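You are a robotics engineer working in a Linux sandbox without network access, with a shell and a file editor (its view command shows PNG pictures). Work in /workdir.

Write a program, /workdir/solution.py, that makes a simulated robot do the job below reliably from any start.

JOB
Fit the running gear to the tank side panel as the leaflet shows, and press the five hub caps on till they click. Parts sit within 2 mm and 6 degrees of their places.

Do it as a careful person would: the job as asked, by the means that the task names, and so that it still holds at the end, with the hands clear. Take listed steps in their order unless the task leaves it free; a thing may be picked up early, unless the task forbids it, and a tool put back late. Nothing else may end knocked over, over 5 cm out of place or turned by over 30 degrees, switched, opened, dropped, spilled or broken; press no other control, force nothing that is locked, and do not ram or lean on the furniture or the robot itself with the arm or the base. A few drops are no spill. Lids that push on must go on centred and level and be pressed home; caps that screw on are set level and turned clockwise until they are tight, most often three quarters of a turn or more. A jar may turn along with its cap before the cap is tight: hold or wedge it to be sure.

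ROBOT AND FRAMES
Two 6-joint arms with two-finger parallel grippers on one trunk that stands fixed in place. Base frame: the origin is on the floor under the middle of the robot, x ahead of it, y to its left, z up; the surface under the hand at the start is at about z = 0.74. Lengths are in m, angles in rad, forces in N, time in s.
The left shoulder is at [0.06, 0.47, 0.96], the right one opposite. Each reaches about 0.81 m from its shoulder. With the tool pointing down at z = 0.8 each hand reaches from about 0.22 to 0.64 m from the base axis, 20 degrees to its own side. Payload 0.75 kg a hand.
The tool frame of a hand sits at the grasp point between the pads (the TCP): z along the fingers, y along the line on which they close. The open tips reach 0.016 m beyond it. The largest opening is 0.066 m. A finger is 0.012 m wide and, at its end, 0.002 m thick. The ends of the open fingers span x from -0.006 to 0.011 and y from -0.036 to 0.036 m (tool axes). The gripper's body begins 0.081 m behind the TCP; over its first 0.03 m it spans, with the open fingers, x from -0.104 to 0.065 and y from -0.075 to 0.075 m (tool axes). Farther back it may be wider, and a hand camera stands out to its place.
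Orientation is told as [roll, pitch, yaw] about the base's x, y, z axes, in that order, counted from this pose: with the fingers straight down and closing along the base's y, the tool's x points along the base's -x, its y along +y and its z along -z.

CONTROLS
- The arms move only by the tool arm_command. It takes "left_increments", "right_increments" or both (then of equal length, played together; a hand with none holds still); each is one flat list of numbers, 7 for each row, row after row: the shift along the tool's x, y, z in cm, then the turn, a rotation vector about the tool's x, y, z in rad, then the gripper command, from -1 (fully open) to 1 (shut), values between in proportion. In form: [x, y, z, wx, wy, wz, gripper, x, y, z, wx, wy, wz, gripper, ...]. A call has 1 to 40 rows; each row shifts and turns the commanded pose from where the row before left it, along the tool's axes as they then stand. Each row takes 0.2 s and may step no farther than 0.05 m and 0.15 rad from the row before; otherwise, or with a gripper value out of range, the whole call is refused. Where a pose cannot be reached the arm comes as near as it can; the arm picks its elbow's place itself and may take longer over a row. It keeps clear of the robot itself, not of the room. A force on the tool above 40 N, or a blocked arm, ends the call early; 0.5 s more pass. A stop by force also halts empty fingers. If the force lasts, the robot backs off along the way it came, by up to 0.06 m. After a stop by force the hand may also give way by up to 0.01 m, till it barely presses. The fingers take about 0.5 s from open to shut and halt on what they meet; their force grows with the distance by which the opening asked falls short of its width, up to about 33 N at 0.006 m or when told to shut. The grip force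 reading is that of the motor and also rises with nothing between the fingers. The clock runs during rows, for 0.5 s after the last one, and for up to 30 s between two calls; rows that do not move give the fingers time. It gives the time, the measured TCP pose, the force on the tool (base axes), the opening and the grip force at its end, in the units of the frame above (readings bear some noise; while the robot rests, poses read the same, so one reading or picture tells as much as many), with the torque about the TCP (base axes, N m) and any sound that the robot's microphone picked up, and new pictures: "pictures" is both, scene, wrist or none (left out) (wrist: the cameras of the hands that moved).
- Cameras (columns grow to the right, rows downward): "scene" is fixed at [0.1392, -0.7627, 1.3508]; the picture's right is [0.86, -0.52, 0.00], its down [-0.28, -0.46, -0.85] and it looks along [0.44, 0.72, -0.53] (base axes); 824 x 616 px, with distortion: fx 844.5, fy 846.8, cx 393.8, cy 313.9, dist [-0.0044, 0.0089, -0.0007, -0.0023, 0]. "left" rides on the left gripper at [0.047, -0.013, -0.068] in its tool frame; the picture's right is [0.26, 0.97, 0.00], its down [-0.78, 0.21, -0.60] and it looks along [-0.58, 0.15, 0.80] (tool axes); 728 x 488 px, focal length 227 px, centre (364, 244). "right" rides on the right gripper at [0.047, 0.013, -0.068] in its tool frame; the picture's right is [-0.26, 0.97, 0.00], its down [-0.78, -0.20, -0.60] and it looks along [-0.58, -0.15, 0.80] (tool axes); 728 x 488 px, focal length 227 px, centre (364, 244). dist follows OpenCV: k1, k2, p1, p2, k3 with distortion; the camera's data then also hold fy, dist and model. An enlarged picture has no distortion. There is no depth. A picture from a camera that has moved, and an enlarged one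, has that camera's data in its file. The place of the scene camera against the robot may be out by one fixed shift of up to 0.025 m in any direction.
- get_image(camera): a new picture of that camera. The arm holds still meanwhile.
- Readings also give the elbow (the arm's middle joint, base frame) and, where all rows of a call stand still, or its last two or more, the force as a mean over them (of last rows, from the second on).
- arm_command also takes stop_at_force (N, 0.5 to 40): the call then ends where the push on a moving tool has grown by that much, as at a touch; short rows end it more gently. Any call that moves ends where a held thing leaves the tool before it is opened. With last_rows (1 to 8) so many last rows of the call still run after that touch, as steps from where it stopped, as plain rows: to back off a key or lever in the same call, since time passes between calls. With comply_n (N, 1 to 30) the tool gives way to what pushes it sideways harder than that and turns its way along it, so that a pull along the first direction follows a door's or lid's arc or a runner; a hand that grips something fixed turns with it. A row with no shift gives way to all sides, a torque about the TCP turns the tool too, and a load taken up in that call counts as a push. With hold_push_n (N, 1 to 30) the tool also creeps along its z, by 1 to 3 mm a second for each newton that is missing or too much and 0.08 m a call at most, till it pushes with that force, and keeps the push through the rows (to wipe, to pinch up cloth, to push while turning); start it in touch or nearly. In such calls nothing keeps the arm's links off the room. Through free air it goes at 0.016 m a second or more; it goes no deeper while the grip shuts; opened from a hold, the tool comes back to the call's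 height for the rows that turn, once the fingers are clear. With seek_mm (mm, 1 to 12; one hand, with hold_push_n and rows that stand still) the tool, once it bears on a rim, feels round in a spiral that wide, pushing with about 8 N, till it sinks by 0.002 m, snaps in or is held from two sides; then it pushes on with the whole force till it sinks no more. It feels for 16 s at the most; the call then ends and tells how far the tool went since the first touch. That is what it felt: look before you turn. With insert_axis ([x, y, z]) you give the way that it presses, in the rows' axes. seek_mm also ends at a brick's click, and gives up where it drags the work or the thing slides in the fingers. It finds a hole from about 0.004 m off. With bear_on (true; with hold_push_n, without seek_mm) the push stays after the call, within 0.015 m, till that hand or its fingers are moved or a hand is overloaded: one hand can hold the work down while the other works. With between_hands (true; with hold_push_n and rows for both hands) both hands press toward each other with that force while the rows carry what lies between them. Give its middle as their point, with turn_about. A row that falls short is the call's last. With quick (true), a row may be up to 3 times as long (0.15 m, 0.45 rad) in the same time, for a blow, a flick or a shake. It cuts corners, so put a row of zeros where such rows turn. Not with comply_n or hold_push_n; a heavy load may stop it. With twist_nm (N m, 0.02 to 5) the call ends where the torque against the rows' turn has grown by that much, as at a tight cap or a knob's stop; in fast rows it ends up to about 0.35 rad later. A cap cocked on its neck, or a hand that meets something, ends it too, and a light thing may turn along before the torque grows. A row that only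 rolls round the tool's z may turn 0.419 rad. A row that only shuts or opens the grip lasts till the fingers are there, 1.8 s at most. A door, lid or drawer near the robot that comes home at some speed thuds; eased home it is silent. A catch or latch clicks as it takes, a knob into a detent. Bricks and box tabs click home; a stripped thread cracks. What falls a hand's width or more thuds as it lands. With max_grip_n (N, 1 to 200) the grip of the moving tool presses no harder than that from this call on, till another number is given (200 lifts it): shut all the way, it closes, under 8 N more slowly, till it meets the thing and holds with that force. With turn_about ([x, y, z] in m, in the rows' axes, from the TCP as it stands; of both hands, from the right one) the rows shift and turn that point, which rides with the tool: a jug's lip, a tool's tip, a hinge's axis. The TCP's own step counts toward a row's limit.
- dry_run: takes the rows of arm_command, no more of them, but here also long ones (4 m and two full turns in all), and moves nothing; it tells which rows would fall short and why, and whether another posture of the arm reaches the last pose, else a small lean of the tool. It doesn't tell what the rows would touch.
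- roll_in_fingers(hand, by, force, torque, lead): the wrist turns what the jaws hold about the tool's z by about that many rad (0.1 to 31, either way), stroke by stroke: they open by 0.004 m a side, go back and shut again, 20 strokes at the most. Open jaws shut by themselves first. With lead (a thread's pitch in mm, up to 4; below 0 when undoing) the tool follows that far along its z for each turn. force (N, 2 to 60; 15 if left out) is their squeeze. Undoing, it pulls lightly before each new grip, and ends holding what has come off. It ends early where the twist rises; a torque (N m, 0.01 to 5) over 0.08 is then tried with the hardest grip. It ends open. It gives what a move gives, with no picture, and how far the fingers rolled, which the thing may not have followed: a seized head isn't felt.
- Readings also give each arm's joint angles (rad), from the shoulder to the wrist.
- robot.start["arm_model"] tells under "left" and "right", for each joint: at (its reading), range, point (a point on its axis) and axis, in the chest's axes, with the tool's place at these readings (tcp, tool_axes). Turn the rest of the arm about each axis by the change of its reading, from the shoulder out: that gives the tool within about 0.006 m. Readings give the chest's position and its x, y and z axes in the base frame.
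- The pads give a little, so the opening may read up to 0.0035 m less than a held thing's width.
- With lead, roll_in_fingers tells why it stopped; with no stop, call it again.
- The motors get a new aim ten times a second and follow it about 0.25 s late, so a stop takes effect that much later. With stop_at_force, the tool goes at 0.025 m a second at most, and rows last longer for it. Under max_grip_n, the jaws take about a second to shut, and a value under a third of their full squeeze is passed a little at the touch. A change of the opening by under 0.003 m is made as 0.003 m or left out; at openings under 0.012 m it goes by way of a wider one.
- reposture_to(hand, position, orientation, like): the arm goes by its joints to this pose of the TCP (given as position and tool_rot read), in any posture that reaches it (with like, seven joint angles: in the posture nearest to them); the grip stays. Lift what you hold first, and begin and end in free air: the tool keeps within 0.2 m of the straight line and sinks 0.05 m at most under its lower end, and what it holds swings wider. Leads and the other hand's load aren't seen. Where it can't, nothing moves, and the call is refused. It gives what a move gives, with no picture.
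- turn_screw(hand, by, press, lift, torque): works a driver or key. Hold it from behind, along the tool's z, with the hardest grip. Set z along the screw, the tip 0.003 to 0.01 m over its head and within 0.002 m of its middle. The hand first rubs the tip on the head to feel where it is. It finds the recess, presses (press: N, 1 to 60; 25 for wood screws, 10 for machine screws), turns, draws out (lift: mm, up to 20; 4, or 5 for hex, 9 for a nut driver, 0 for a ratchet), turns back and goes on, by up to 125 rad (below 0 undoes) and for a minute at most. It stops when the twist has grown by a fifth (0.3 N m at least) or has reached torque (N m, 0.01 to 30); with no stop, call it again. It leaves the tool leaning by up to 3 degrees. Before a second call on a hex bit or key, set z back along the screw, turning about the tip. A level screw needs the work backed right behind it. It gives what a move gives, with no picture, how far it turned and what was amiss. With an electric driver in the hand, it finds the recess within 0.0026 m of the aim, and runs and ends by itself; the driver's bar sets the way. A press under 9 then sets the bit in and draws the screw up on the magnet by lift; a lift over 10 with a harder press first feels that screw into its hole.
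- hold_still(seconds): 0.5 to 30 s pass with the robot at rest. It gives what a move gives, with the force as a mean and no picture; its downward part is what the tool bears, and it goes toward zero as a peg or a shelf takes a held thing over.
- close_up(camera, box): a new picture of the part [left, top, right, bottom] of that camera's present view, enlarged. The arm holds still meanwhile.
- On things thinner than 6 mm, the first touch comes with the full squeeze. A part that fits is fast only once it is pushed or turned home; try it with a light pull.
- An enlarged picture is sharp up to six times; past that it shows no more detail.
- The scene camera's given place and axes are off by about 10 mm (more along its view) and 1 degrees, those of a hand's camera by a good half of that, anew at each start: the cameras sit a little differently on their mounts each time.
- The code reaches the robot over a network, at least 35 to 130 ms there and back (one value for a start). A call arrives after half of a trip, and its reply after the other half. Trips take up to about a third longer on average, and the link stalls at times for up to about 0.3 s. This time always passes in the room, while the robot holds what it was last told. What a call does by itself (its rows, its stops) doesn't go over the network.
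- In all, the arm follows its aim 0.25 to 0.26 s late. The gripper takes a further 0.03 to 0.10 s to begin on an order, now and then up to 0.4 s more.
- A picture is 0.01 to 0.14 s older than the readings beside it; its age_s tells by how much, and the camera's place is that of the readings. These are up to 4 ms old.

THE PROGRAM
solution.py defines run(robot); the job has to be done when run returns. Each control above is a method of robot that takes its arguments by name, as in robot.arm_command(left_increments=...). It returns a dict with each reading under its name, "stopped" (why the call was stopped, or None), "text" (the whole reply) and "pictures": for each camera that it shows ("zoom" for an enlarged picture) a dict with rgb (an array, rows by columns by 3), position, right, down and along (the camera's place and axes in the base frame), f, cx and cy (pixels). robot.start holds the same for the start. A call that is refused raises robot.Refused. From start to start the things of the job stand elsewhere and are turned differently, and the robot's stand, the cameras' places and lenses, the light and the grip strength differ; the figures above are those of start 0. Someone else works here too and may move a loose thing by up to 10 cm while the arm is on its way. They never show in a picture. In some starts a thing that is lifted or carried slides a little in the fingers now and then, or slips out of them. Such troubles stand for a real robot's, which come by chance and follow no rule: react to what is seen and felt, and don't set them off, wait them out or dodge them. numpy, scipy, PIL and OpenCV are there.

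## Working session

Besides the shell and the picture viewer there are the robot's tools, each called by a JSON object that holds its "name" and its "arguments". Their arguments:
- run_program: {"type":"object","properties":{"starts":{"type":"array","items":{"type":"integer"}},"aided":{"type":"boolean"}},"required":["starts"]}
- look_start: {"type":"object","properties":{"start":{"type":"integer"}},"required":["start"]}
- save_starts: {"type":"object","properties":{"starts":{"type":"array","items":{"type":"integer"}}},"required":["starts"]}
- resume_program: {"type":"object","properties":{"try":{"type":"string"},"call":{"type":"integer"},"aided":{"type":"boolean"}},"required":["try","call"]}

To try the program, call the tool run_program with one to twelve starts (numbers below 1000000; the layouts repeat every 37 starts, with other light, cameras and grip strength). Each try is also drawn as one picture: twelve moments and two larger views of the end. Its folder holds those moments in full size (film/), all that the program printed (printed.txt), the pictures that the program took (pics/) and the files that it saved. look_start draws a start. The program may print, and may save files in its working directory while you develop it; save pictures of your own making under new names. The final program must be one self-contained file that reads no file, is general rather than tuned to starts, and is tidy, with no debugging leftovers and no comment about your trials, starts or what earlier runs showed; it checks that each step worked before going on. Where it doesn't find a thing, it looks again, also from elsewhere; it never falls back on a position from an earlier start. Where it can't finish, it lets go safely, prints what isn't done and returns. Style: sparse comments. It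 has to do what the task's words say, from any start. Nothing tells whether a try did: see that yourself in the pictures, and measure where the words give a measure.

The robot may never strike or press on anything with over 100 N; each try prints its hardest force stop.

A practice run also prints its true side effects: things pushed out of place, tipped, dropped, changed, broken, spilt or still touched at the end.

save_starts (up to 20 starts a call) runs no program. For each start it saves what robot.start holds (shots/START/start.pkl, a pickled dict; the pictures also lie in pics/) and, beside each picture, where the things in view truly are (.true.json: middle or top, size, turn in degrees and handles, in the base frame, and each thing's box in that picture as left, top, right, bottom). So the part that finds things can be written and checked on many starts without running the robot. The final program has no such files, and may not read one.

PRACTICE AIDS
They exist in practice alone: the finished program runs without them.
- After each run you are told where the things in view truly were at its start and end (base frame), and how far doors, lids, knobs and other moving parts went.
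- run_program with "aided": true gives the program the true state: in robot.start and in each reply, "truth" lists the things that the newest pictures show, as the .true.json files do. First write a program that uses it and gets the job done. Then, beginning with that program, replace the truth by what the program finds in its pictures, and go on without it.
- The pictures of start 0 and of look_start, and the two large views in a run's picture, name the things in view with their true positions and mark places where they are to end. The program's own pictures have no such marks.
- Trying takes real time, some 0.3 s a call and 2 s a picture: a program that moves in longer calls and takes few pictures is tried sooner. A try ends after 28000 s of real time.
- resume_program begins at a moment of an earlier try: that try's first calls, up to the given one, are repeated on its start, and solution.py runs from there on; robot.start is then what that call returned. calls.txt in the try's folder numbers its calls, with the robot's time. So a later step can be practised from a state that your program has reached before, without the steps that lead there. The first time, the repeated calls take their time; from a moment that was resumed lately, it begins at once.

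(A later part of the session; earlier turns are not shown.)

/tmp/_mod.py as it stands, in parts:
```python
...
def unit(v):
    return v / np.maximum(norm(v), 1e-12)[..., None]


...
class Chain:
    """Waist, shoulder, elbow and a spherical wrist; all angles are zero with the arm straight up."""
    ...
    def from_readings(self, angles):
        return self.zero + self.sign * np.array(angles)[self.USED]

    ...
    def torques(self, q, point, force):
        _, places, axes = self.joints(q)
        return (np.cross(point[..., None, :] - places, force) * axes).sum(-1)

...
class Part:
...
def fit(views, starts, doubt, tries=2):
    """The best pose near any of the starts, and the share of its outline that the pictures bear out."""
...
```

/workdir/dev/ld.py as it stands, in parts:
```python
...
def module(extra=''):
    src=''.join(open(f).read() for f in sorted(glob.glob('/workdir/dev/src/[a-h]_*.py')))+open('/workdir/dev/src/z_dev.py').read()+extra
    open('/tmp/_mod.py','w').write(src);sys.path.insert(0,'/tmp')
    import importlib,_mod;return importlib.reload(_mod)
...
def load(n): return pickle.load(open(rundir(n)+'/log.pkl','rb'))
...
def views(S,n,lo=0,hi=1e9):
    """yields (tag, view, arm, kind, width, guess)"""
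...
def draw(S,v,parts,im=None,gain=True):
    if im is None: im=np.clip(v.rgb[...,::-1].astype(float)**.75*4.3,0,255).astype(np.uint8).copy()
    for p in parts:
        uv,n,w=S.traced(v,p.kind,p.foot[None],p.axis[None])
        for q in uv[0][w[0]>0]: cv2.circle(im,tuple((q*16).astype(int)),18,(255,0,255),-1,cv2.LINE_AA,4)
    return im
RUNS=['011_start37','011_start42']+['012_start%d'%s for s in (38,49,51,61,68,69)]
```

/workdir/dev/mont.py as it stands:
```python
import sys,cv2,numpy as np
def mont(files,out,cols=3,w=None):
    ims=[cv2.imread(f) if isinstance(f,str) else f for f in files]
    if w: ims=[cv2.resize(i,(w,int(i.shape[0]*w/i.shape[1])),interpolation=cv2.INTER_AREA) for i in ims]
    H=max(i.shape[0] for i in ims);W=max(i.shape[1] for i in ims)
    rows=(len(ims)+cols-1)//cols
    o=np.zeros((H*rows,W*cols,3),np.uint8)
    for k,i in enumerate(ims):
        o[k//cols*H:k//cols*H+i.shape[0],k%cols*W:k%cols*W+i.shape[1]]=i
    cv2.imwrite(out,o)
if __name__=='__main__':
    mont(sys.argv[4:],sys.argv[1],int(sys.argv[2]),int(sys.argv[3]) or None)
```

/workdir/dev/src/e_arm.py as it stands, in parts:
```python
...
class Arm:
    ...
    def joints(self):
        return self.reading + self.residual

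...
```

```bash
cd /workdir; cat dev/src/e_arm.py dev/src/f_bench.py dev/src/z_dev.py dev/src/x_test2.py dev/ld.py
```

```text
# ---------------------------------------------------------------- arms

class Arm:
    """One arm with its camera. It learns its own errors from every picture that the grid has fixed."""
    PLAY = np.array([1.5, 0, 0, 0, 1.0, 0]) * 1e-3
    DRAG = np.array([0, 30, 25, 0, 0, 0]) * 1e-3
    STILL = np.array([0.5, 1.0, 2.0, 2.0, 2.0, 2.0]) * 1e-3
    # base shift, joint offsets, joint sag, camera shift, camera turn
    DOUBT = np.r_[0.3, 0.3, 0.006, [0.04] * 6, [0.05] * 6, [0.005] * 3, [0.02] * 3]
    NOISE = np.repeat([0.8 * MM, 0.003], 3)

    def __init__(self, robot, name):
        start = robot.start
        self.robot, self.name = robot, name
        self.chain = Chain(start['arm_model'][name], np.array(start['chest position']))
        self.side = np.sign(self.chain.shoulder[1])
        self.note(start)
        picture = start['pictures'][name]
        camera = pose(orthonormal([picture['right'], picture['down'], picture['along']]), picture['position'])
        self.mount = self.nominal = np.linalg.inv(self.chain.tool(self.reading)) @ camera
        self.expected = np.r_[0, 0, -TABLE_HEIGHT - BOARD_THICKNESS, np.zeros(18)]
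        self.errors, self.spread = self.expected.copy(), np.diag(self.DOUBT ** 2)
        self.fixes = []
        self.command, self.goal = self.reading.copy(), self.reading.copy()
        self.way, self.bias, self.residual, self.trust = np.zeros(6), np.zeros(6), np.zeros(6), 0.0
        self.opening = OPENING
        self.synced = False

    def note(self, reply):
        self.reply = reply
        self.reading = self.chain.from_readings(reply[self.name + '_joint angles'])
        self.width = reply[self.name + '_width']

    def predict(self, q, errors=None):
        e = self.errors if errors is None else errors
        return pose(p=e[:3]) @ self.chain.tool(q + e[3:9] + e[9:15] * self.chain.load(q))

    def solve(self, T):
        e = self.errors
        bare = self.chain.solve(pose(p=-e[:3]) @ T) - e[3:9]
        return bare - e[9:15] * self.chain.load(bare - e[9:15] * self.chain.load(bare))

    def mounting(self, errors):
        return self.nominal @ pose(expm(errors[18:]), errors[15:18])

    def sensitivity(self, q):
        cameras = [self.predict(q, e) @ self.mounting(e) for e in self.errors + np.r_[np.zeros((1, 21)), 1e-5 * np.eye(21)]]
        return cameras[0], np.stack([difference(cameras[0], T) / 1e-5 for T in cameras[1:]], -1)

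    def calibrate(self):
        q, cameras = (np.array(column) for column in zip(*self.fixes))
        for _ in range(2):
            T, J = self.sensitivity(q)
            error = difference(T, cameras) / self.NOISE
            weight = 1 / (1 + norm(error) / 8)
            J = (J / self.NOISE[:, None] * weight[:, None, None]).reshape(-1, 21)
            self.spread = np.linalg.inv(J.T @ J + np.diag(self.DOUBT ** -2))
            self.errors = self.errors + self.spread @ (J.T @ (error * weight[:, None]).ravel()
                                                       + (self.expected - self.errors) / self.DOUBT ** 2)
        self.mount = self.mounting(self.errors)

    def move_origin(self, by):
        self.errors[:3] -= by
        self.expected[:3] -= by
        self.fixes = [(q, shifted(camera, -by)) for q, camera in self.fixes]

    @property
    def joints(self):
        return self.reading + self.residual

    @property
    def tool(self):
        return self.predict(self.joints)

    @property
    def shoulder(self):
        return self.chain.shoulder + self.errors[:3]

    def look(self, free=True):
        """Takes a picture and learns from it where the hand is. A hand that bears on something teaches nothing."""
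        picture = self.robot.get_image(camera=self.name)['pictures'][self.name]
        view = View(picture, self.tool @ self.mount)
        J = self.sensitivity(self.reading)[1][:3]
        guess = view.T  #D
        localise(view, min(9 * MM + 3 * np.sqrt(np.trace(J @ self.spread @ J.T)), 0.05))
        LOG.append(('look', self.name, self.reading.copy(), guess, view.T, view.fixed, self.width, self.robot.count))  #D
        if view.fixed:
            if free and all(np.abs(q - self.reading).max() > 0.1 for q, _ in self.fixes):
                self.fixes.append((self.reading, view.T))
                self.calibrate()
            self.residual = self.solve(view.T @ np.linalg.inv(self.mount)) - self.reading
            LOG.append(('joints', self.name, self.joints))  #D
        return view

    def close_up(self, view, point, radius):
        """An enlarged picture round a point, taken from where the view was taken."""
        half = np.clip(radius * view.f / view.depth(point) / view.size[1], 1 / 12, 1 / 2) * view.size
        corner = np.clip(view.pixels(point) - half, 0, view.size - 2 * half)
        box = [int(v) for v in np.r_[corner, corner + 2 * half]]
        zoom = View(self.robot.close_up(camera=self.name, box=box)['pictures']['zoom'], view.T)
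        zoom.fixed = view.fixed
        LOG.append(('zoom', self.name, view.T, view.fixed, self.width, self.robot.count))  #D
        return zoom

    def sync(self):
        """Tells the motors a pose outright, so that the steps that follow start from a known one."""
        T = self.chain.tool(self.reading)
        orientation = Rotation.from_matrix(T[:3, :3] @ np.diag([-1.0, 1, -1])).as_euler('xyz')
        command = self.reading
        try:
            self.note(self.robot.reposture_to(hand=self.name, position=T[:3, 3].tolist(), orientation=orientation.tolist(),
                                              like=list(self.reply[self.name + '_joint angles'])))
        except self.robot.Refused:
            return
        LOG.append(('sync', self.name, command, self.reading.copy(), self.reply['text']))  #D
        self.restart(command, True)

    def restart(self, command, synced):
        self.command, self.goal, self.synced = command, self.joints, synced
        self.way, self.bias, self.trust = np.zeros(6), np.zeros(6), 0.0

    def send(self, commands, stride=0.04, rest=1, **options):
        """Plays joint commands as rows; tells whether all of them ran."""
        poses = [self.chain.tool(self.command)]
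        for a, b in zip([self.command] + commands, commands):
            probe = self.chain.tool(np.linspace(a, b, 9))
            steps = difference(probe[:-1], probe[1:])
            count = 8 * max(norm(steps[:, :3]).max() / stride, norm(steps[:, 3:]).max() / 0.12, np.abs(b - a).max() / 1.6)
            poses += list(self.chain.tool(np.linspace(a, b, int(count) + 2)[1:]))
        poses += poses[-1:] * rest
        grip = float(np.clip(1 - 2 * self.opening / OPENING, -1, 1))
        steps = np.linalg.inv(poses[:-1]) @ np.array(poses[1:])
        rows = np.c_[100 * steps[:, :3, 3], logm(steps[:, :3, :3]), np.full(len(steps), grip)]
        self.heard = ''
        for first in range(0, len(rows), 40):
            self.note(self.robot.arm_command(**{self.name + '_increments': rows[first:first + 40].ravel().tolist()}, **options))
            self.heard += self.reply['text']
            if self.reply['stopped']:
                say('STOPPED', self.name, self.reply['stopped'])  #D
                self.restart(self.reading, False)
                return False
        self.command = ([self.command] + commands)[-1]
        return True

    def follow(self, path, trust=1.0, **options):
        """Moves through joint targets. Each command leads its joint by the play, so that the joint does not trail.

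        The trust tells how much of the error that is left afterwards is made up for in the next move.
        """
        error = self.trust * (self.joints - self.goal)
        self.bias, self.goal, self.trust = self.bias - error, self.goal + error, trust
        commands = []
        for q in path:
            moving = np.abs(q - self.goal) > self.STILL
            way = np.where(moving, np.sign(q - self.goal), self.way)
            if np.abs(q - self.goal).max() > 0.02 and np.any(way != self.way):
                commands.append(self.goal + self.lead(self.goal, way))
            self.goal, self.way = q, way
            commands.append(q + self.lead(q, way))
        was = self.reading  #D
        done = self.send(commands, **options)
        LOG.append(('move', self.name, was, self.command.copy(), self.way.copy(), self.reading.copy(), self.goal.copy(), self.chain.load(self.goal), done))  #D
        return done

    def lead(self, q, way):
        load = self.chain.load(q)
        return self.bias + way * self.PLAY + np.where(way * load < 0, way * self.DRAG * np.abs(load), 0)


# ---------------------------------------------------------------- the bench, and planning on it

LEANS = np.radians(np.arange(-48, 49, 4.0))
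AZIMUTHS = np.radians(np.arange(0, 360, 10.0))
STANCES = leaning(AZIMUTHS[:, None], LEANS)
LEAFLET_SLOPE = np.radians(20)


def strain(q, stretch=0.38):
    """How awkward a posture is; infinite where the arm cannot be trusted to hold it."""
    waist, lift, elbow, roll, pitch, spin = np.moveaxis(np.abs(q), -1, 0)
    able = (elbow > stretch) & (elbow < 2.5) & (lift < 1.36) & (waist < 1.6) & (roll < 1.9) & (pitch > 0.3) & (pitch < 2.05) & (spin < 2.9)
    cost = 0.3 * roll + 0.35 * spin + 2.5 * np.maximum(0.8 - elbow, 0) + 2.5 * np.maximum(0.6 - pitch, 0) + np.maximum(pitch - 1.7, 0)
    return np.where(able, cost, np.inf)


class Bench:
    """What is known to stand on the table."""

    def __init__(self):
        self.leaflet = np.array([BOARD_HALF[0], 0, -BOARD_THICKNESS]), np.array([1.0, 0, 0])
        self.boxes = [(np.array([0.0, 0, 0.02]), np.r_[BOARD_HALF + 0.06, 0.025])]
        self.pins, self.loose, self.mounted = [], [], []

    def distance(self, points, skip=None):
        x, y, z = np.moveaxis(points, -1, 0)
        gap = np.minimum(z + BOARD_THICKNESS, outside(np.abs(x) - BOARD_HALF[0], np.abs(y) - BOARD_HALF[1], z))
        foot, back = self.leaflet
        face = (foot - points) @ (back * np.cos(LEAFLET_SLOPE) - UP * np.sin(LEAFLET_SLOPE))
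        gap = np.minimum(gap, outside(face - 4 * MM, z - 0.27))
        low = z < 0.07
        near, gaps = points[low], [gap[low]]
        if len(near):
            gaps += [outside(*(np.abs(near - middle) - half).T) for middle, half in self.boxes]
            gaps += [thing.distance(near) for thing in self.pins + self.loose + self.mounted if thing is not skip]
            gap[low] = np.min(gaps, 0)
        return gap

    def room(self, arm, tools, opening, skip=None):
        points, need = hand_points(opening, arm.mount[:3, 3])
        return (self.distance(apply(tools, points), skip) - need).min(-1)

    def rate(self, arm, tools, opening, skip=None, way_in=UP, hover=0.05):
        """Cost of each tool pose, which the hand is to reach in a straight line."""
        cost = np.maximum(strain(arm.solve(tools)), strain(arm.solve(shifted(tools, hover * way_in)), 0.3))
        able = np.isfinite(cost)
        if able.any():
            room = np.minimum(*(self.room(arm, shifted(tools[able], rise * way_in), opening, skip) for rise in (0, 0.012)))
            cost[able] += np.where(room < -0.5 * MM, np.inf, 2 * np.exp(-np.maximum(room, 0) / (2 * MM)))
        return cost

    def route(self, arm, goal):
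        """Joint targets that lead to the goal, arched as far as is needed to stay clear."""
        t = np.linspace(0, 1, 11)[1:, None]
        line = arm.goal + t * (goal - arm.goal)
        paths = [line + np.sin(np.pi * t) * np.array([0, -lift, fold, 0, 0, 0])
                 for lift, fold in ((0, 0), (0.06, 0.03), (0.15, 0.15), (0.3, 0.4), (0.5, 0.6))]
        rooms = np.array([self.room(arm, arm.predict(path), arm.opening) for path in paths])
        wanted = min(0.02, rooms[0, -1], self.room(arm, arm.tool[None], arm.opening)[0]) - 2 * MM
        return list(paths[np.argmax(np.minimum(rooms.min(1), wanted))])

    def vantage(self, arms, point, distance):
        """The arm and tool pose that give the steepest look at a point, just above the gap between the fingers."""
        choices = []
        for arm in arms:
            camera = arm.mount[:3, 3]
            sight = camera + distance * unit(np.array([0.012, 0, TIP]) - camera)
            tools = shifted(STANCES, point).reshape(-1, 4, 4) @ pose(p=-sight)
            cost = strain(arm.solve(tools)) + 2 * angle_between(tools[:, :3, :3] @ unit(camera - sight), UP)
            cost[self.room(arm, tools, OPENING) < 0.008] = np.inf
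            choices.append((cost.min(), arm, tools[cost.argmin()]))
        cost, arm, tool = min(choices, key=lambda choice: choice[0])
        return (arm, tool) if np.isfinite(cost) else (None, None)
import pickle, time
LOG = []
_out = open('log.txt', 'w')
np.set_printoptions(suppress=True, linewidth=200, precision=2)
def say(*a):
    print(*a, file=_out, flush=True)
class Tap:
    """dev only: counts calls and keeps the replies without pictures"""
    def __init__(s, robot):
        s.r = robot; s.start = robot.start; s.Refused = robot.Refused; s.count = 0; s.calls = []; s.truth = robot.start.get('truth')
    def __getattr__(s, name):
        def call(**kw):
            r = getattr(s.r, name)(**kw)
            s.count += 1
            keep = dict(r); keep['pictures'] = {k: {a: b for a, b in v.items() if a != 'rgb'} for k, v in (r.get('pictures') or {}).items()}
            s.calls.append((name, kw, keep))
            if r.get('truth'): s.truth = r['truth']
            return r
        return call
    def dump(s):
        st = dict(s.start); st['pictures'] = {k: {a: b for a, b in v.items() if a != 'rgb'} for k, v in st['pictures'].items()}
        pickle.dump(dict(log=LOG, calls=s.calls, start=st), open('log.pkl', 'wb'))
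def run(robot):
    robot=Tap(robot)
    try: go(robot)
    finally: robot.dump()
def go(robot):
    arms=[Arm(robot,n) for n in ('left','right')];B=Bench()
    T0=robot.start['truth']
    b=np.array([t for t in T0 if 'board' in t['name']][0]['centre'])*[1,1,0]
    LOG.append(('truth',T0,b))
    for a in arms:
        a.sync();a.move_origin(b)
    def T_of(a,p,lean,da=0):
        p=p+a.errors[:3];d=p-a.shoulder
        return pose(p=p)@leaning(np.arctan2(d[1],d[0])+da,lean)
    def park(o):
        if not getattr(o,'parked',0): o.follow(B.route(o,o.solve(T_of(o,np.array([.26,o.side*.4,1.02]),0))),trust=.3);o.parked=1
    def to(a,T):
        park([o for o in arms if o is not a][0]);a.parked=0
        a.follow(B.route(a,a.solve(T)),trust=.3)
    for a in arms: park(a)
    for a in arms:
        sg=a.side
        for p,lean,da in (((.38,.28,.96),0,0),((.42,.36,.94),-.1,.45),((.36,.14,.95),.1,-.3)):
            to(a,T_of(a,np.array(p)*[1,sg,1],lean,da*sg));LOG.append(('tag','lookout'));v=a.look()
            if not v.fixed: say('not fixed',p)
    P=[(x,y,0) for y,xs in ((.34,(-.1,.1)),(.11,(.12,-.1)),(-.11,(-.1,.12)),(-.34,(.1,-.1))) for x in xs]
    for p in P:
        a,T=B.vantage(arms,np.array(p),.22)
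        if a is None: say('no vantage',p);continue
        to(a,T);LOG.append(('tag','survey'));v=a.look();say(p,a.name,v.fixed,a.reading,T[:3,3]*1e3)
    things=[t for t in T0 if t.get('size',[1])[0]<.06]
    things.sort(key=lambda t:t['centre'][1])
    B.boxes=[(np.array([.076,0,0.01]),np.array([.035,.2,.027]))]
    B.loose=[Part(CAP if t['size'][0]<.02 else RUBBER,np.array(t['centre'])-b-[0,0,.748+t['size'][2]/2]) for t in things]
    for t in things:
        if t['tilt']<3 and np.random.rand()<.5: continue
        p=np.array(t['centre'])-b-[0,0,.748]
        a,T=B.vantage(arms,p,.145)
        if a is None: say('no vantage',p);continue
        to(a,T);LOG.append(('tag','hover',t));v=a.look();a.close_up(v,p,t['size'][0]/2+.012)
    for a in arms:
        o,T=B.vantage([a],np.array([.06,a.side*.1,.03]),.17)
        if o is None: continue
        to(a,T);LOG.append(('tag','panel'));v=a.look();a.close_up(v,np.array([.056,a.side*.114,.025]),.03)
        o,T=B.vantage([a],np.array([-.05,a.side*.2,0]),.2)
        to(a,T)
        for op in (.066,.04,.016):
            a.opening=op;a.send([],rest=4);LOG.append(('tag','finger'));v=a.look();a.close_up(v,apply(a.tool,np.array([0,0,.005])),.035)
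        a.opening=OPENING
        LOG.append(('cal',a.name,a.errors.copy(),a.mount.copy()))
import os,sys,pickle,glob,json,numpy as np,cv2
os.chdir('/tmp');sys.path.insert(0,'/workdir/dev')
def module(extra=''):
    src=''.join(open(f).read() for f in sorted(glob.glob('/workdir/dev/src/[a-h]_*.py')))+open('/workdir/dev/src/z_dev.py').read()+extra
    open('/tmp/_mod.py','w').write(src);sys.path.insert(0,'/tmp')
    import importlib,_mod;return importlib.reload(_mod)
def rundir(n): return sorted(glob.glob('/workdir/runs/%s*'%n))[0]
def load(n): return pickle.load(open(rundir(n)+'/log.pkl','rb'))
from mont import mont
def views(S,n,lo=0,hi=1e9):
    """yields (tag, view, arm, kind, width, guess)"""
    d=load(n);r=rundir(n);tag=None;out=[]
    F=sorted([f for f in glob.glob(r+'/pics/*.png') if '/000_' not in f],key=lambda f:int(os.path.basename(f).split('_')[0]))
    F=dict(zip([i+1 for i,c in enumerate(d['calls']) if c[2]['pictures']],F))
    for e in d['log']:
        if e[0]=='tag': tag=e[1:]
        if e[0] in('look','zoom'):
            k=e[-1];cam=e[1] if e[0]=='look' else 'zoom'
            pic=dict(d['calls'][k-1][2]['pictures'][cam])
            if not lo<=k<=hi: continue
            f=[F[k]]
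            pic['rgb']=cv2.imread(f[0])[...,::-1].copy()
            v=S.View(pic,e[4] if e[0]=='look' else e[2]);v.fixed=e[5] if e[0]=='look' else e[3]
            v.tag=tag;v.arm=e[1];v.kind=e[0];v.width=e[-2];v.guess=e[3] if e[0]=='look' else None;v.k=k
            out.append(v)
    return d,out
def draw(S,v,parts,im=None,gain=True):
    if im is None: im=np.clip(v.rgb[...,::-1].astype(float)**.75*4.3,0,255).astype(np.uint8).copy()
    for p in parts:
        uv,n,w=S.traced(v,p.kind,p.foot[None],p.axis[None])
        for q in uv[0][w[0]>0]: cv2.circle(im,tuple((q*16).astype(int)),18,(255,0,255),-1,cv2.LINE_AA,4)
    return im
RUNS=['011_start37','011_start42']+['012_start%d'%s for s in (38,49,51,61,68,69)]
```

View /workdir/start0/pics/000_scene.png

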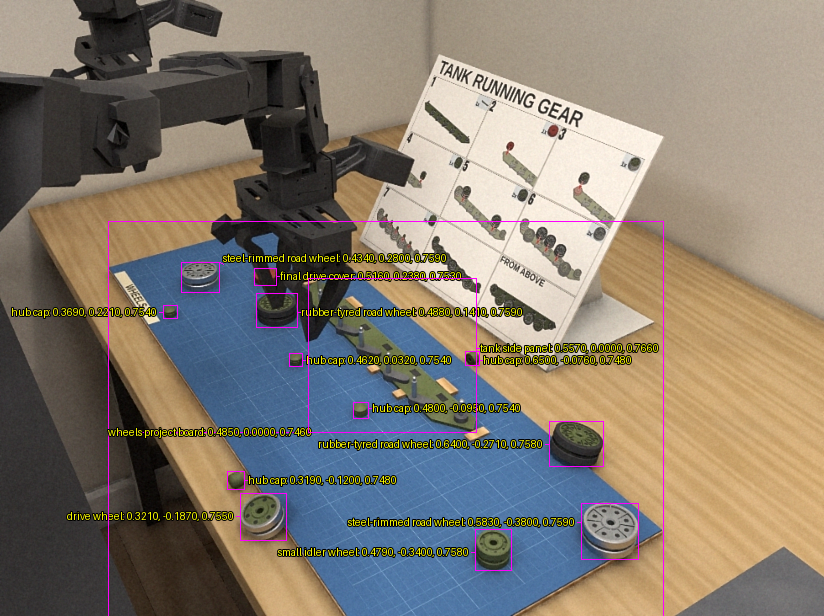

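```bash
cd /workdir/dev; cat mont.py; cat > t11.py <<'E'
from ld import *
S=module()
d,V=views(S,RUNS[2])
print([(v.k,v.tag[0],v.kind,v.arm[0]) for v in V])
ims=[v.rgb[...,::-1] for v in V if v.tag[0] in('lookout','survey')][:14:1]
ims=[cv2.resize(i,None,fx=.66,fy=.66,interpolation=cv2.INTER_AREA) for i in ims]
while len(ims)%4: ims.append(ims[0]*0)
cv2.imwrite('/tmp/m.png',np.vstack([np.hstack(ims[i:i+4]) for i in range(0,len(ims),4)]))
print([e for e in d['log'] if e[0]=='truth'][0][1][3])
E
python t11.py
```

```text
import sys,cv2,numpy as np
def mont(files,out,cols=3,w=None):
    ims=[cv2.imread(f) if isinstance(f,str) else f for f in files]
    if w: ims=[cv2.resize(i,(w,int(i.shape[0]*w/i.shape[1])),interpolation=cv2.INTER_AREA) for i in ims]
    H=max(i.shape[0] for i in ims);W=max(i.shape[1] for i in ims)
    rows=(len(ims)+cols-1)//cols
    o=np.zeros((H*rows,W*cols,3),np.uint8)
    for k,i in enumerate(ims):
        o[k//cols*H:k//cols*H+i.shape[0],k%cols*W:k%cols*W+i.shape[1]]=i
    cv2.imwrite(out,o)
if __name__=='__main__':
    mont(sys.argv[4:],sys.argv[1],int(sys.argv[2]),int(sys.argv[3]) or None)
[(6, 'lookout', 'look', 'l'), (8, 'lookout', 'look', 'l'), (10, 'lookout', 'look', 'l'), (13, 'lookout', 'look', 'r'), (15, 'lookout', 'look', 'r'), (17, 'lookout', 'look', 'r'), (20, 'survey', 'look', 'l'), (22, 'survey', 'look', 'l'), (24, 'survey', 'look', 'l'), (26, 'survey', 'look', 'l'), (29, 'survey', 'look', 'r'), (31, 'survey', 'look', 'r'), (33, 'survey', 'look', 'r'), (35, 'survey', 'look', 'r'), (37, 'hover', 'look', 'r'), (38, 'hover', 'zoom', 'r'), (40, 'hover', 'look', 'r'), (41, 'hover', 'zoom', 'r'), (43, 'hover', 'look', 'r'), (44, 'hover', 'zoom', 'r'), (46, 'hover', 'look', 'r'), (47, 'hover', 'zoom', 'r'), (50, 'hover', 'look', 'l'), (51, 'hover',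 'zoom', 'l'), (53, 'hover', 'look', 'l'), (54, 'hover', 'zoom', 'l'), (56, 'hover', 'look', 'l'), (57, 'hover', 'zoom', 'l'), (59, 'panel', 'look', 'l'), (60, 'panel', 'zoom', 'l'), (63, 'finger', 'look', 'l'), (64, 'finger', 'zoom', 'l'), (66, 'finger', 'look', 'l'), (67, 'finger', 'zoom', 'l'), (69, 'finger', 'look', 'l'), (70, 'finger', 'zoom', 'l'), (73, 'panel', 'look', 'r'), (74, 'panel', 'zoom', 'r'), (77, 'finger', 'look', 'r'), (78, 'finger', 'zoom', 'r'), (80, 'finger', 'look', 'r'), (81, 'finger', 'zoom', 'r'), (83, 'finger', 'look', 'r'), (84, 'finger', 'zoom', 'r')]
{'name': 'steel-rimmed road wheel', 'centre': [0.51, 0.295, 0.759], 'size': [0.05, 0.05, 0.022], 'yaw': 110.0, 'tilt': 0, 'foot_top_z': [0.748, 0.77]}
```

View /tmp/m.png

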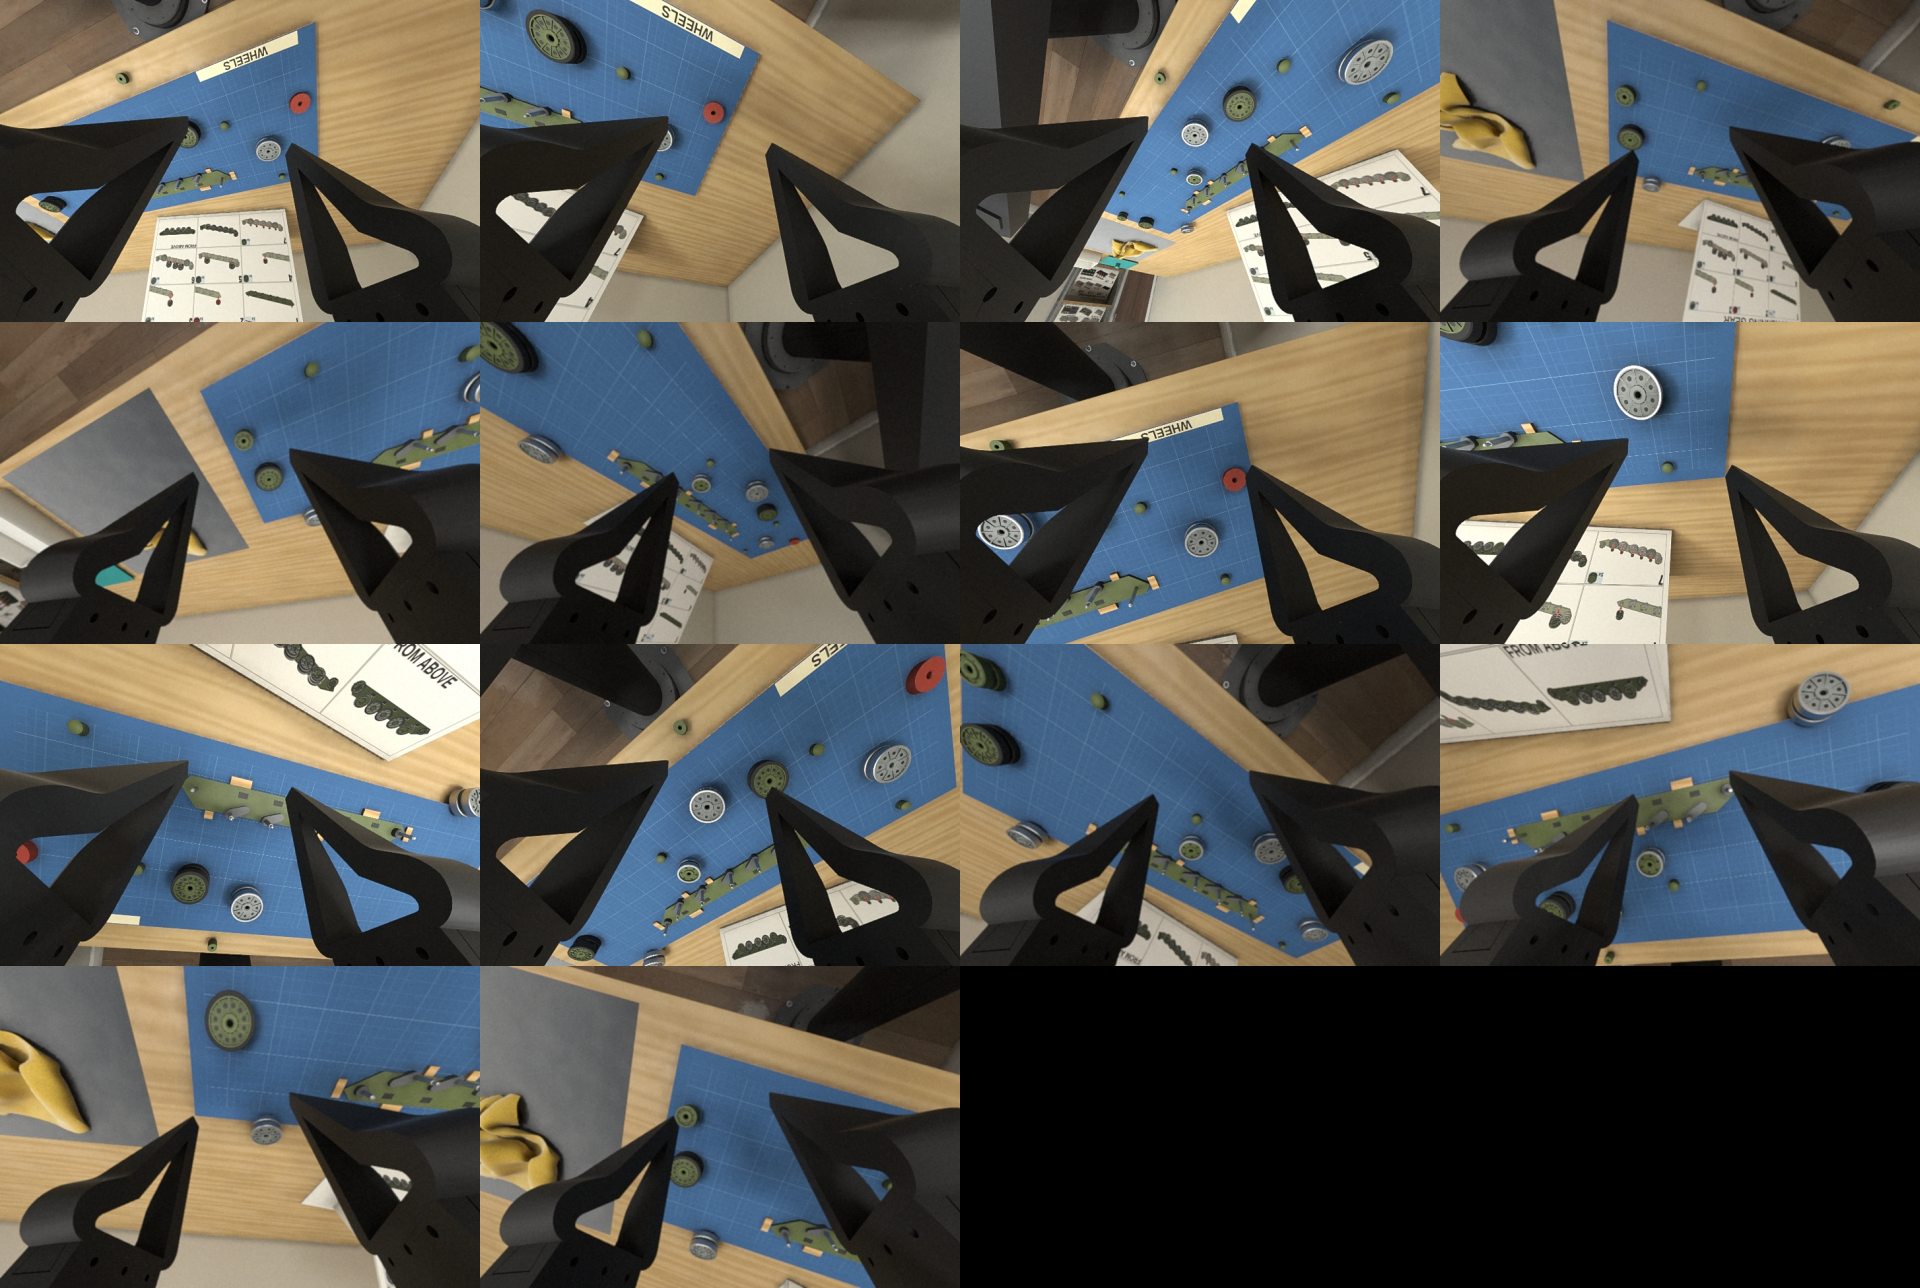

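```bash
cd /workdir/dev; python - <<'E'
import re
s=open('src/e_arm.py').read()
s=s.replace("DOUBT = np.r_[0.3, 0.3, 0.006, [0.04] * 6, [0.05] * 6, [0.005] * 3, [0.02] * 3]","DOUBT = np.r_[0.3, 0.3, 0.002, [0.03] * 6, [0.02] * 6, 0.005, 0.005, 0.008, [0.008] * 3]")
open('src/e_arm.py','w').write(s)
E
cat > t12.py <<'E'
from ld import *
import time
S=module()
K={'final':S.COVER,'drive':S.DRIVE,'small':S.IDLER,'rubber-tyred':S.RUBBER,'steel-rimmed':S.STEEL,'hub':S.CAP}
ims=[];rng=np.random.default_rng(0)
for R in RUNS[:8]:
    d,V=views(S,R);b=[e for e in d['log'] if e[0]=='truth'][0][2]
    for v in V:
        if v.tag[0]!='hover' or v.kind!='zoom':continue
        t=v.tag[1];k=K[t['name'].split()[0]];p=np.array(t['centre'])-b-[0,0,.748]
        for side in(1,-1):pass
        t0=time.time()
        p0=p+rng.normal(0,.002,3)
        axes=[S.UP]
        if t['tilt']>3: axes=[S.unit(np.array([np.cos(a)*np.sin(np.radians(t['tilt'])),np.sin(a)*np.sin(np.radians(t['tilt'])),np.cos(np.radians(t['tilt']))])) for a in np.arange(8)*np.pi/4]
        P,sh=S.fit([v],[S.Part(k,p0-a*k.height/2,a) for a in axes],np.array([.003,.003,.003,.1,.1]) if len(axes)==1 else np.array([.003,.003,.003,.25,.25]),1)
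        print(R[4:],t['name'][:8],'%3d'%t['tilt'],(P.middle-p)*1e3,'%.1f'%np.degrees(P.tilt),'%.2f'%sh,'low %.1f'%(P.lowest*1e3),'%.1fs'%(time.time()-t0),v.fixed)
        if k is S.CAP or t['tilt']>3: ims.append(draw(S,v,[P])[:,120:-120])
mont(ims[:30],'/tmp/m.png',6,320)
E
python t12.py
```

```text
start37 rubber-t  17 [ 1.2  -0.63 -0.1 ] 16.8 0.93 low -8.1 1.2s True
start37 drive wh  15 [-0.3   0.12 -0.08] 15.2 0.98 low -8.0 1.2s True
start37 hub cap  90 [0.51 0.09 0.49] 97.6 0.63 low -8.2 0.5s True
start37 hub cap   0 [-0.47  0.02  1.04] 0.9 0.91 low 0.9 0.1s True
start37 hub cap  90 [-0.75 -0.11 -0.28] 79.3 0.64 low -9.3 0.5s True
start37 hub cap   0 [-0.53  0.88  0.23] 0.9 0.86 low 0.1 0.1s True
start37 final dr   0 [0.   0.91 0.66] 1.2 0.88 low 0.3 0.1s True
start42 steel-ri   0 [ 0.35 -0.55  0.22] 2.2 0.78 low -0.7 0.1s True
start42 small id   0 [ 0.25 -0.16  0.16] 0.3 0.96 low 0.1 0.1s True
start42 hub cap  37 [ 1.2  -0.18  1.37] 37.6 0.88 low -7.3 0.5s True
start42 hub cap   0 [0.   0.92 0.68] 1.0 0.85 low 0.5 0.1s True
start42 final dr   0 [0.71 0.95 1.09] 1.1 0.97 low 0.8 0.1s True
start38 small id   0 [-0.26 -0.73  0.59] 0.5 0.95 low 0.5 0.2s True
start38 rubber-t   0 [ 0.23 -0.57  0.74] 0.2 0.90 low 0.7 0.2s True
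start38 steel-ri  14 [ 0.51 -0.3  -0.19] 15.1 0.83 low -8.3 1.1s True
start38 hub cap   0 [-0.25  0.22  0.68] 0.7 0.92 low 0.6 0.1s True
start38 hub cap 180 [-0.48  0.43 -0.83] 176.9 0.71 low -9.3 0.5s True
start38 rubber-t   0 [-0.43  0.67  0.08] 0.3 0.91 low -0.0 0.2s True
start38 steel-ri   0 [-0.    0.99  0.46] 1.4 0.80 low -0.1 0.1s True
start49 steel-ri   0 [-0.06 -0.06  1.  ] 3.3 0.77 low -0.4 0.2s True
start49 rubber-t   0 [ 0.87 -0.35  0.12] 0.4 0.93 low -0.0 0.2s True
start49 hub cap   0 [-0.06  0.23  0.66] 1.0 0.88 low 0.5 0.1s True
start49 hub cap  90 [-0.24  2.32  4.51] 90.4 0.76 low -3.5 0.5s True
start49 hub cap   0 [-0.26  0.98 -0.34] 1.0 0.85 low -0.5 0.1s True
start49 rubber-t   0 [ 0.78  0.99 -0.09] 0.3 0.85 low -0.2 0.2s True
start49 steel-ri   0 [-0.58  0.71  0.34] 2.8 0.80 low -0.9 0.2s True
start49 final dr  15 [1.01 1.33 0.34] 14.0 0.78 low -7.6 0.4s True
start49 steel-ri  12 [-0.09  1.83  0.9 ] 12.9 0.84 low -7.4 1.1s True
start51 small id   0 [ 0.8  -0.51  0.18] 0.3 0.98 low 0.1 0.1s True
start51 hub cap  44 [-1.3   0.08  1.61] 45.2 0.89 low -7.3 0.5s True
start51 hub cap   0 [0.15 0.29 0.53] 1.0 0.94 low 0.4 0.1s True
start51 drive wh   0 [-0.21  0.48  0.43] 0.7 0.98 low 0.2 0.2s True
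start51 hub cap  90 [-0.71  0.93  0.18] 91.7 0.82 low -8.0 0.5s True
start51 final dr  28 [0.48 0.62 0.26] 27.3 0.84 low -8.0 0.4s True
start51 steel-ri   0 [-0.12  0.57  0.19] 2.6 0.86 low -1.0 0.1s True
start61 rubber-t  10 [-0.02 -0.6   1.29] 9.8 0.86 low -7.0 1.0s True
start61 steel-ri   0 [ 0.7  -0.6  -0.12] 1.9 0.81 low -0.9 0.1s True
start61 drive wh   0 [-0.4   0.2   0.05] 1.8 0.96 low -0.6 0.2s True
start61 hub cap   0 [0.07 0.56 0.66] 1.1 0.89 low 0.5 0.1s True
start61 rubber-t   0 [0.37 0.86 0.18] 0.1 0.87 low 0.1 0.1s True
start61 hub cap   0 [0.72 1.04 0.49] 1.1 0.86 low 0.3 0.1s True
start61 steel-ri  13 [1.04 1.42 1.23] 14.6 0.76 low -7.7 1.0s True
start68 rubber-t   0 [ 0.51 -1.26  0.58] 0.1 0.95 low -7.5 0.1s True
start68 steel-ri   0 [-0.48 -0.52  0.37] 0.4 0.80 low 0.2 0.1s True
start68 hub cap   0 [-1.82 -0.65  2.24] 3.9 0.58 low -6.3 0.1s True
start68 drive wh   0 [-0.64  0.08  0.12] 0.1 0.96 low 0.1 0.2s True
start68 hub cap   0 [-0.38  0.66  0.47] 1.0 0.92 low 0.3 0.1s True
start68 rubber-t  11 [-0.99  0.82 -0.28] 11.7 0.91 low -8.3 1.0s True
start68 steel-ri   0 [ 0.54  1.29 -0.06] 3.2 0.83 low -1.4 0.1s True
start68 final dr   0 [-0.22  1.09  1.49] 1.1 0.87 low 1.2 0.1s True
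start68 steel-ri   0 [0.05 0.94 0.79] 1.8 0.82 low -0.0 0.1s True
start69 steel-ri   0 [-0.29 -1.73  0.31] 2.2 0.77 low -8.6 0.1s True
start69 small id   0 [ 0.18 -0.54  0.24] 1.7 0.97 low -0.2 0.1s True
start69 hub cap   0 [-1.03  0.4   0.83] 2.6 0.57 low -7.5 0.1s True
start69 hub cap   0 [-0.41  0.7   0.56] 1.2 0.90 low 0.4 0.1s True
start69 drive wh   0 [-0.19  0.39 -0.04] 1.1 0.98 low -0.4 0.2s True
start69 rubber-t  12 [-0.53  0.57  0.05] 12.4 0.90 low -8.3 1.0s True
start69 hub cap 180 [0.4  0.16 0.57] 178.9 0.82 low -7.6 0.5s True
start69 steel-ri  13 [0.62 1.02 0.08] 13.8 0.91 low -8.6 1.0s True
start69 final dr   0 [0.49 1.13 1.35] 1.0 0.91 low 1.1 0.1s True
```

View /tmp/m.png

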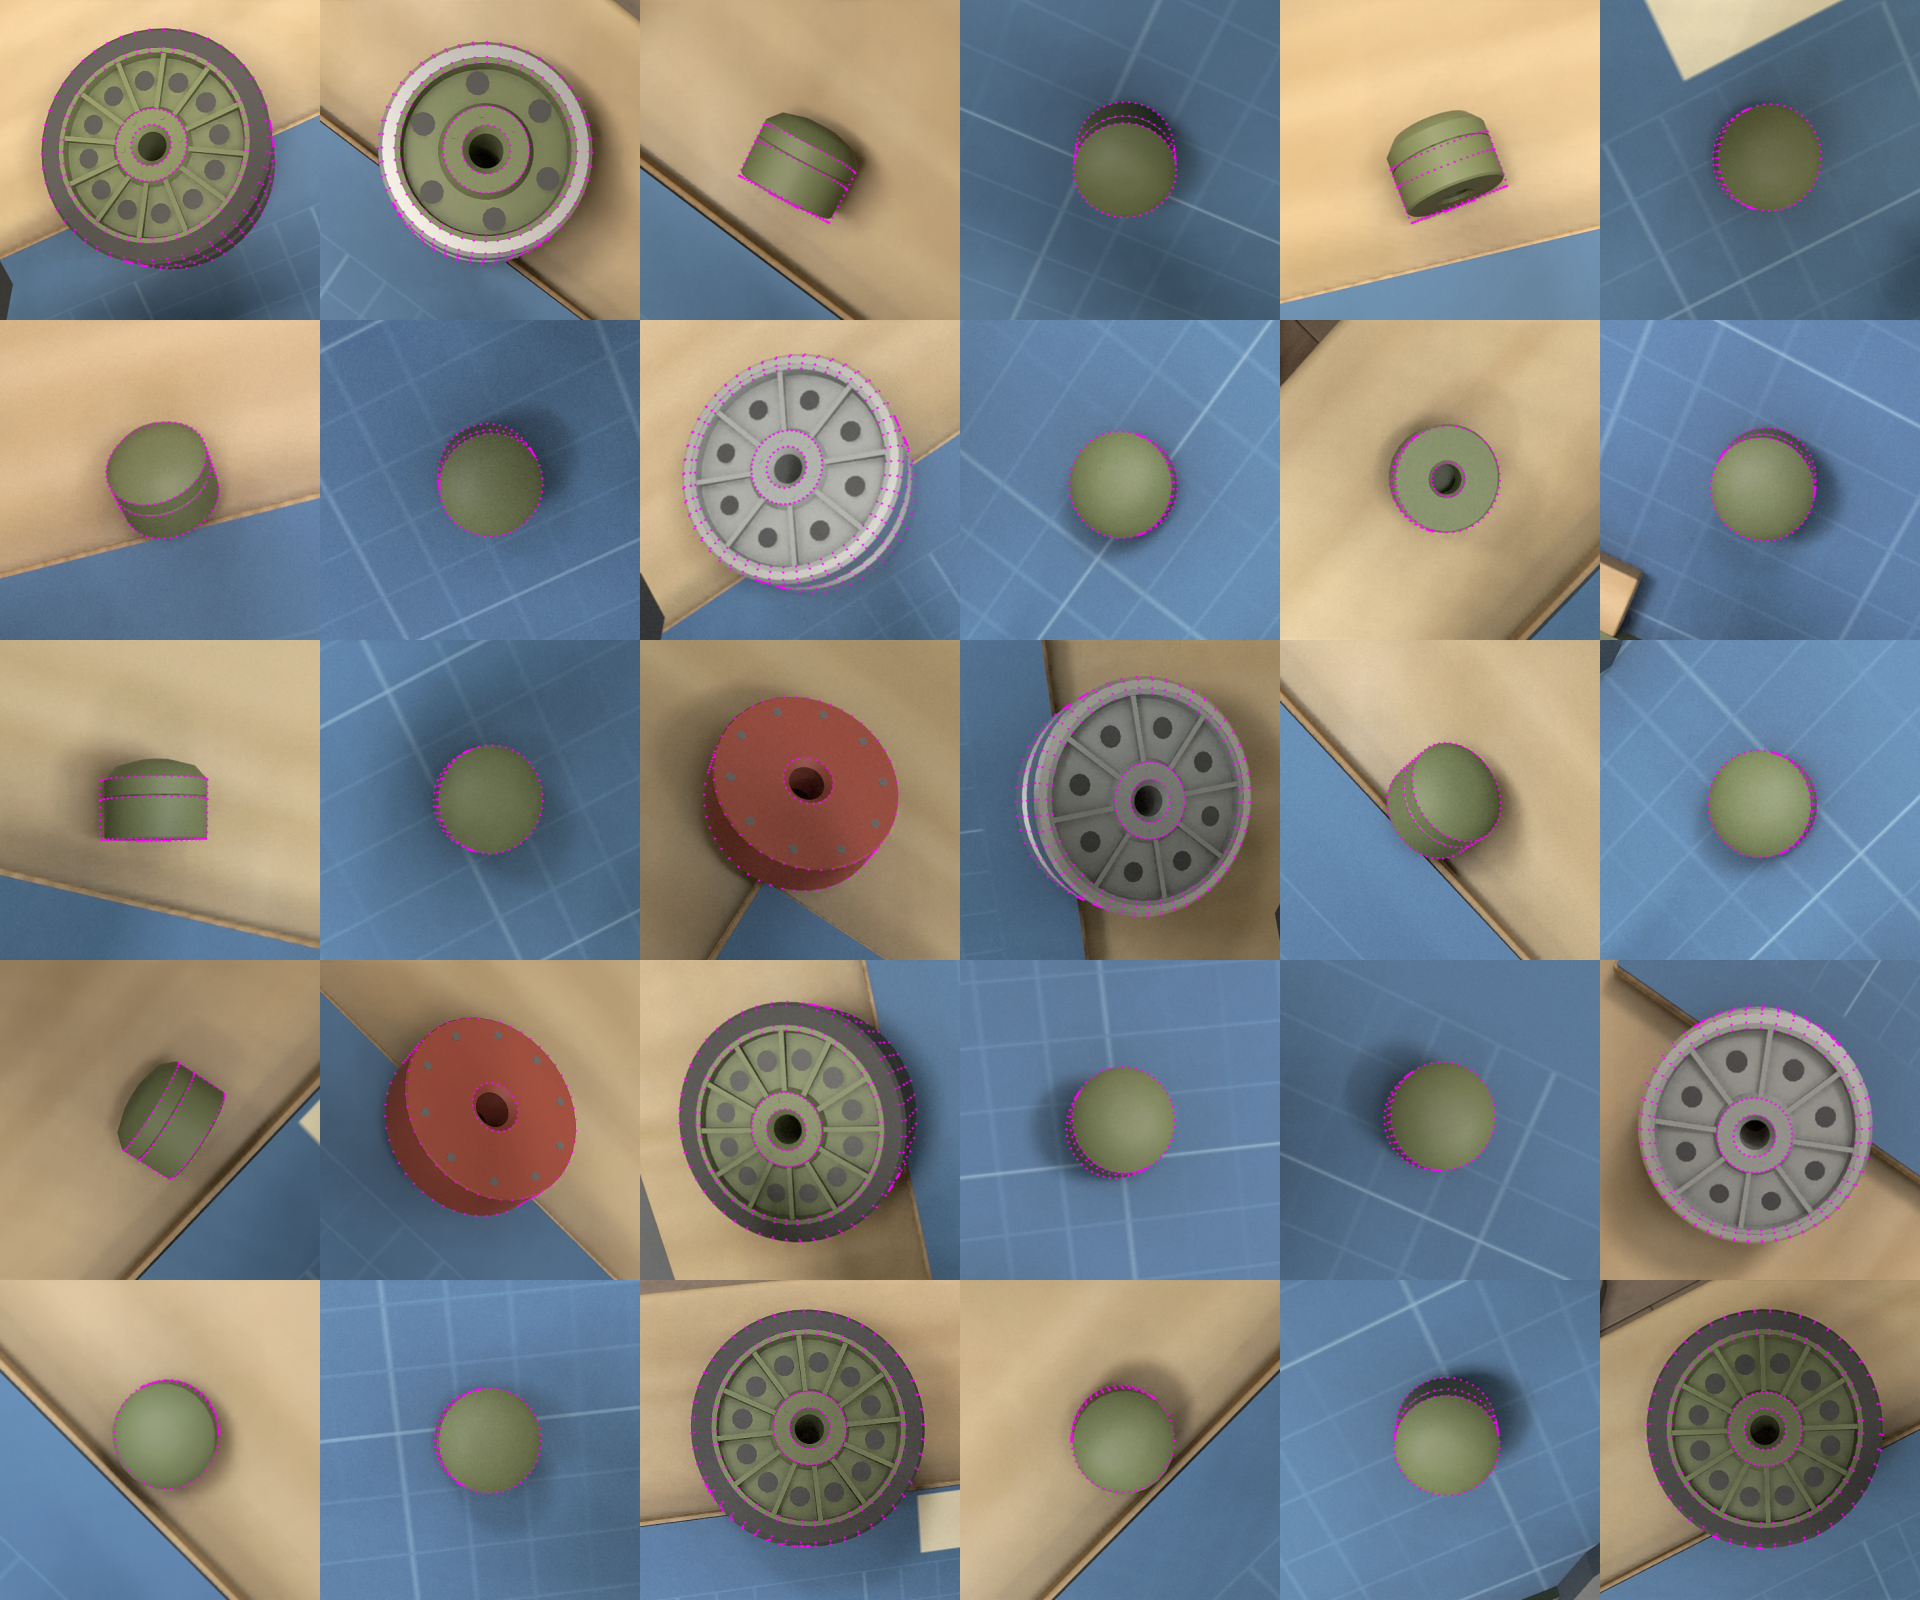

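```bash
cd /workdir/dev; cat > t13.py <<'E'
from ld import *
S=module()
X=[];Y=[]
for R in RUNS:
    d=load(R);st=d['start']
    ch={n:S.Chain(st['arm_model'][n],np.array(st['chest position'])) for n in('left','right')}
    calls=[c for c in d['calls'] if c[0]=='arm_command']
    for e in d['log']:
        if e[0]!='move':continue
        n=e[1]
        for c in calls:
            if n+'_increments' in c[1] and np.abs(ch[n].from_readings(c[2][n+'_joint angles'])-e[5]).max()<1e-9:
                q=e[5];T,pl,ax=ch[n].joints(q)
                tau=ch[n].torques(q,T[:3,3],np.array(c[2][n+'_contact_force']))+ax@np.array(c[2][n+'_wrist_torque'])
                X.append(e[3]-q);Y.append(tau);break
X=np.array(X);Y=np.array(Y);print(len(X))
for j in range(6):
    p=np.polyfit(X[:,j],Y[:,j],1);print(j,p,np.corrcoef(X[:,j],Y[:,j])[0,1],X[:,j].std()*1e3,Y[:,j].std(),Y[:,j].std()/X[:,j].std())
print(calls[5][2]['text'])
d,V=views(S,'012_start49')
v=[v for v in V if v.kind=='zoom' and v.tag[0]=='hover' and v.tag[1]['tilt']==90][0]
cv2.imwrite('/tmp/m.png',cv2.resize(v.rgb[150:340,240:450,::-1],None,fx=4,fy=4,interpolation=cv2.INTER_CUBIC))
E
python t13.py
```

```text
260
0 [-4.56 -0.02] -0.03204580026576737 3.51763582028464 0.5009053055814883 142.39828429452257
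1 [-2.6   0.44] -0.0421954058362999 12.440673222095894 0.7663399979620842 61.599560110700985
2 [-236.61   -1.51] -0.7617663155916061 9.278603923756851 2.882032793757132 310.6106066644361
3 [-17.79   0.01] -0.32119487947921793 2.9901058521505757 0.16565134234164877 55.399825468555655
4 [-63.89   0.39] -0.1798952184679951 5.931907109738847 2.106627700233185 355.1349778850346
5 [-4.01  0.  ] -0.529968180079022 5.038244884674014 0.03815780008134671 7.573629498919367
time_s: 23.4
left_position: [0.2435, 0.4025, 1.0217]
left_tool_rot: [0.01, 0.005, -0.328]
left_contact_force: [6.2, -2.9, 1.7]
left_wrist_torque: [-0.17, -0.26, -0.04]
left_width: 0.0661
left_finger_force: 0.1
left_joint angles: [0.363, -0.538, 0.0, 2.197, -0.01, 1.487, 0.033]
left_elbow: [-0.036, 0.506, 1.2481]
right_position: [0.2564, -0.4011, 1.0174]
right_tool_rot: [-0.002, 0.005, 0.333]
right_contact_force: [2.7, 1.6, 1.4]
right_wrist_torque: [0.0, 0.13, -0.03]
right_width: 0.0661
right_finger_force: 0.1
right_joint angles: [0.34, -0.49, 0.0, 2.18, -0.002, 1.457, 0.005]
right_elbow: [-0.0242, -0.5001, 1.253]
left joints allow a turn about the tool's z of: [2.967, -2.967]
chest position: [0.0001, -0.0001, 0.9602]
chest axes: [[1.0, 0.0, 0.0], [0.0, 1.0, 0.0], [0.0, 0.0, 1.0]]
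```

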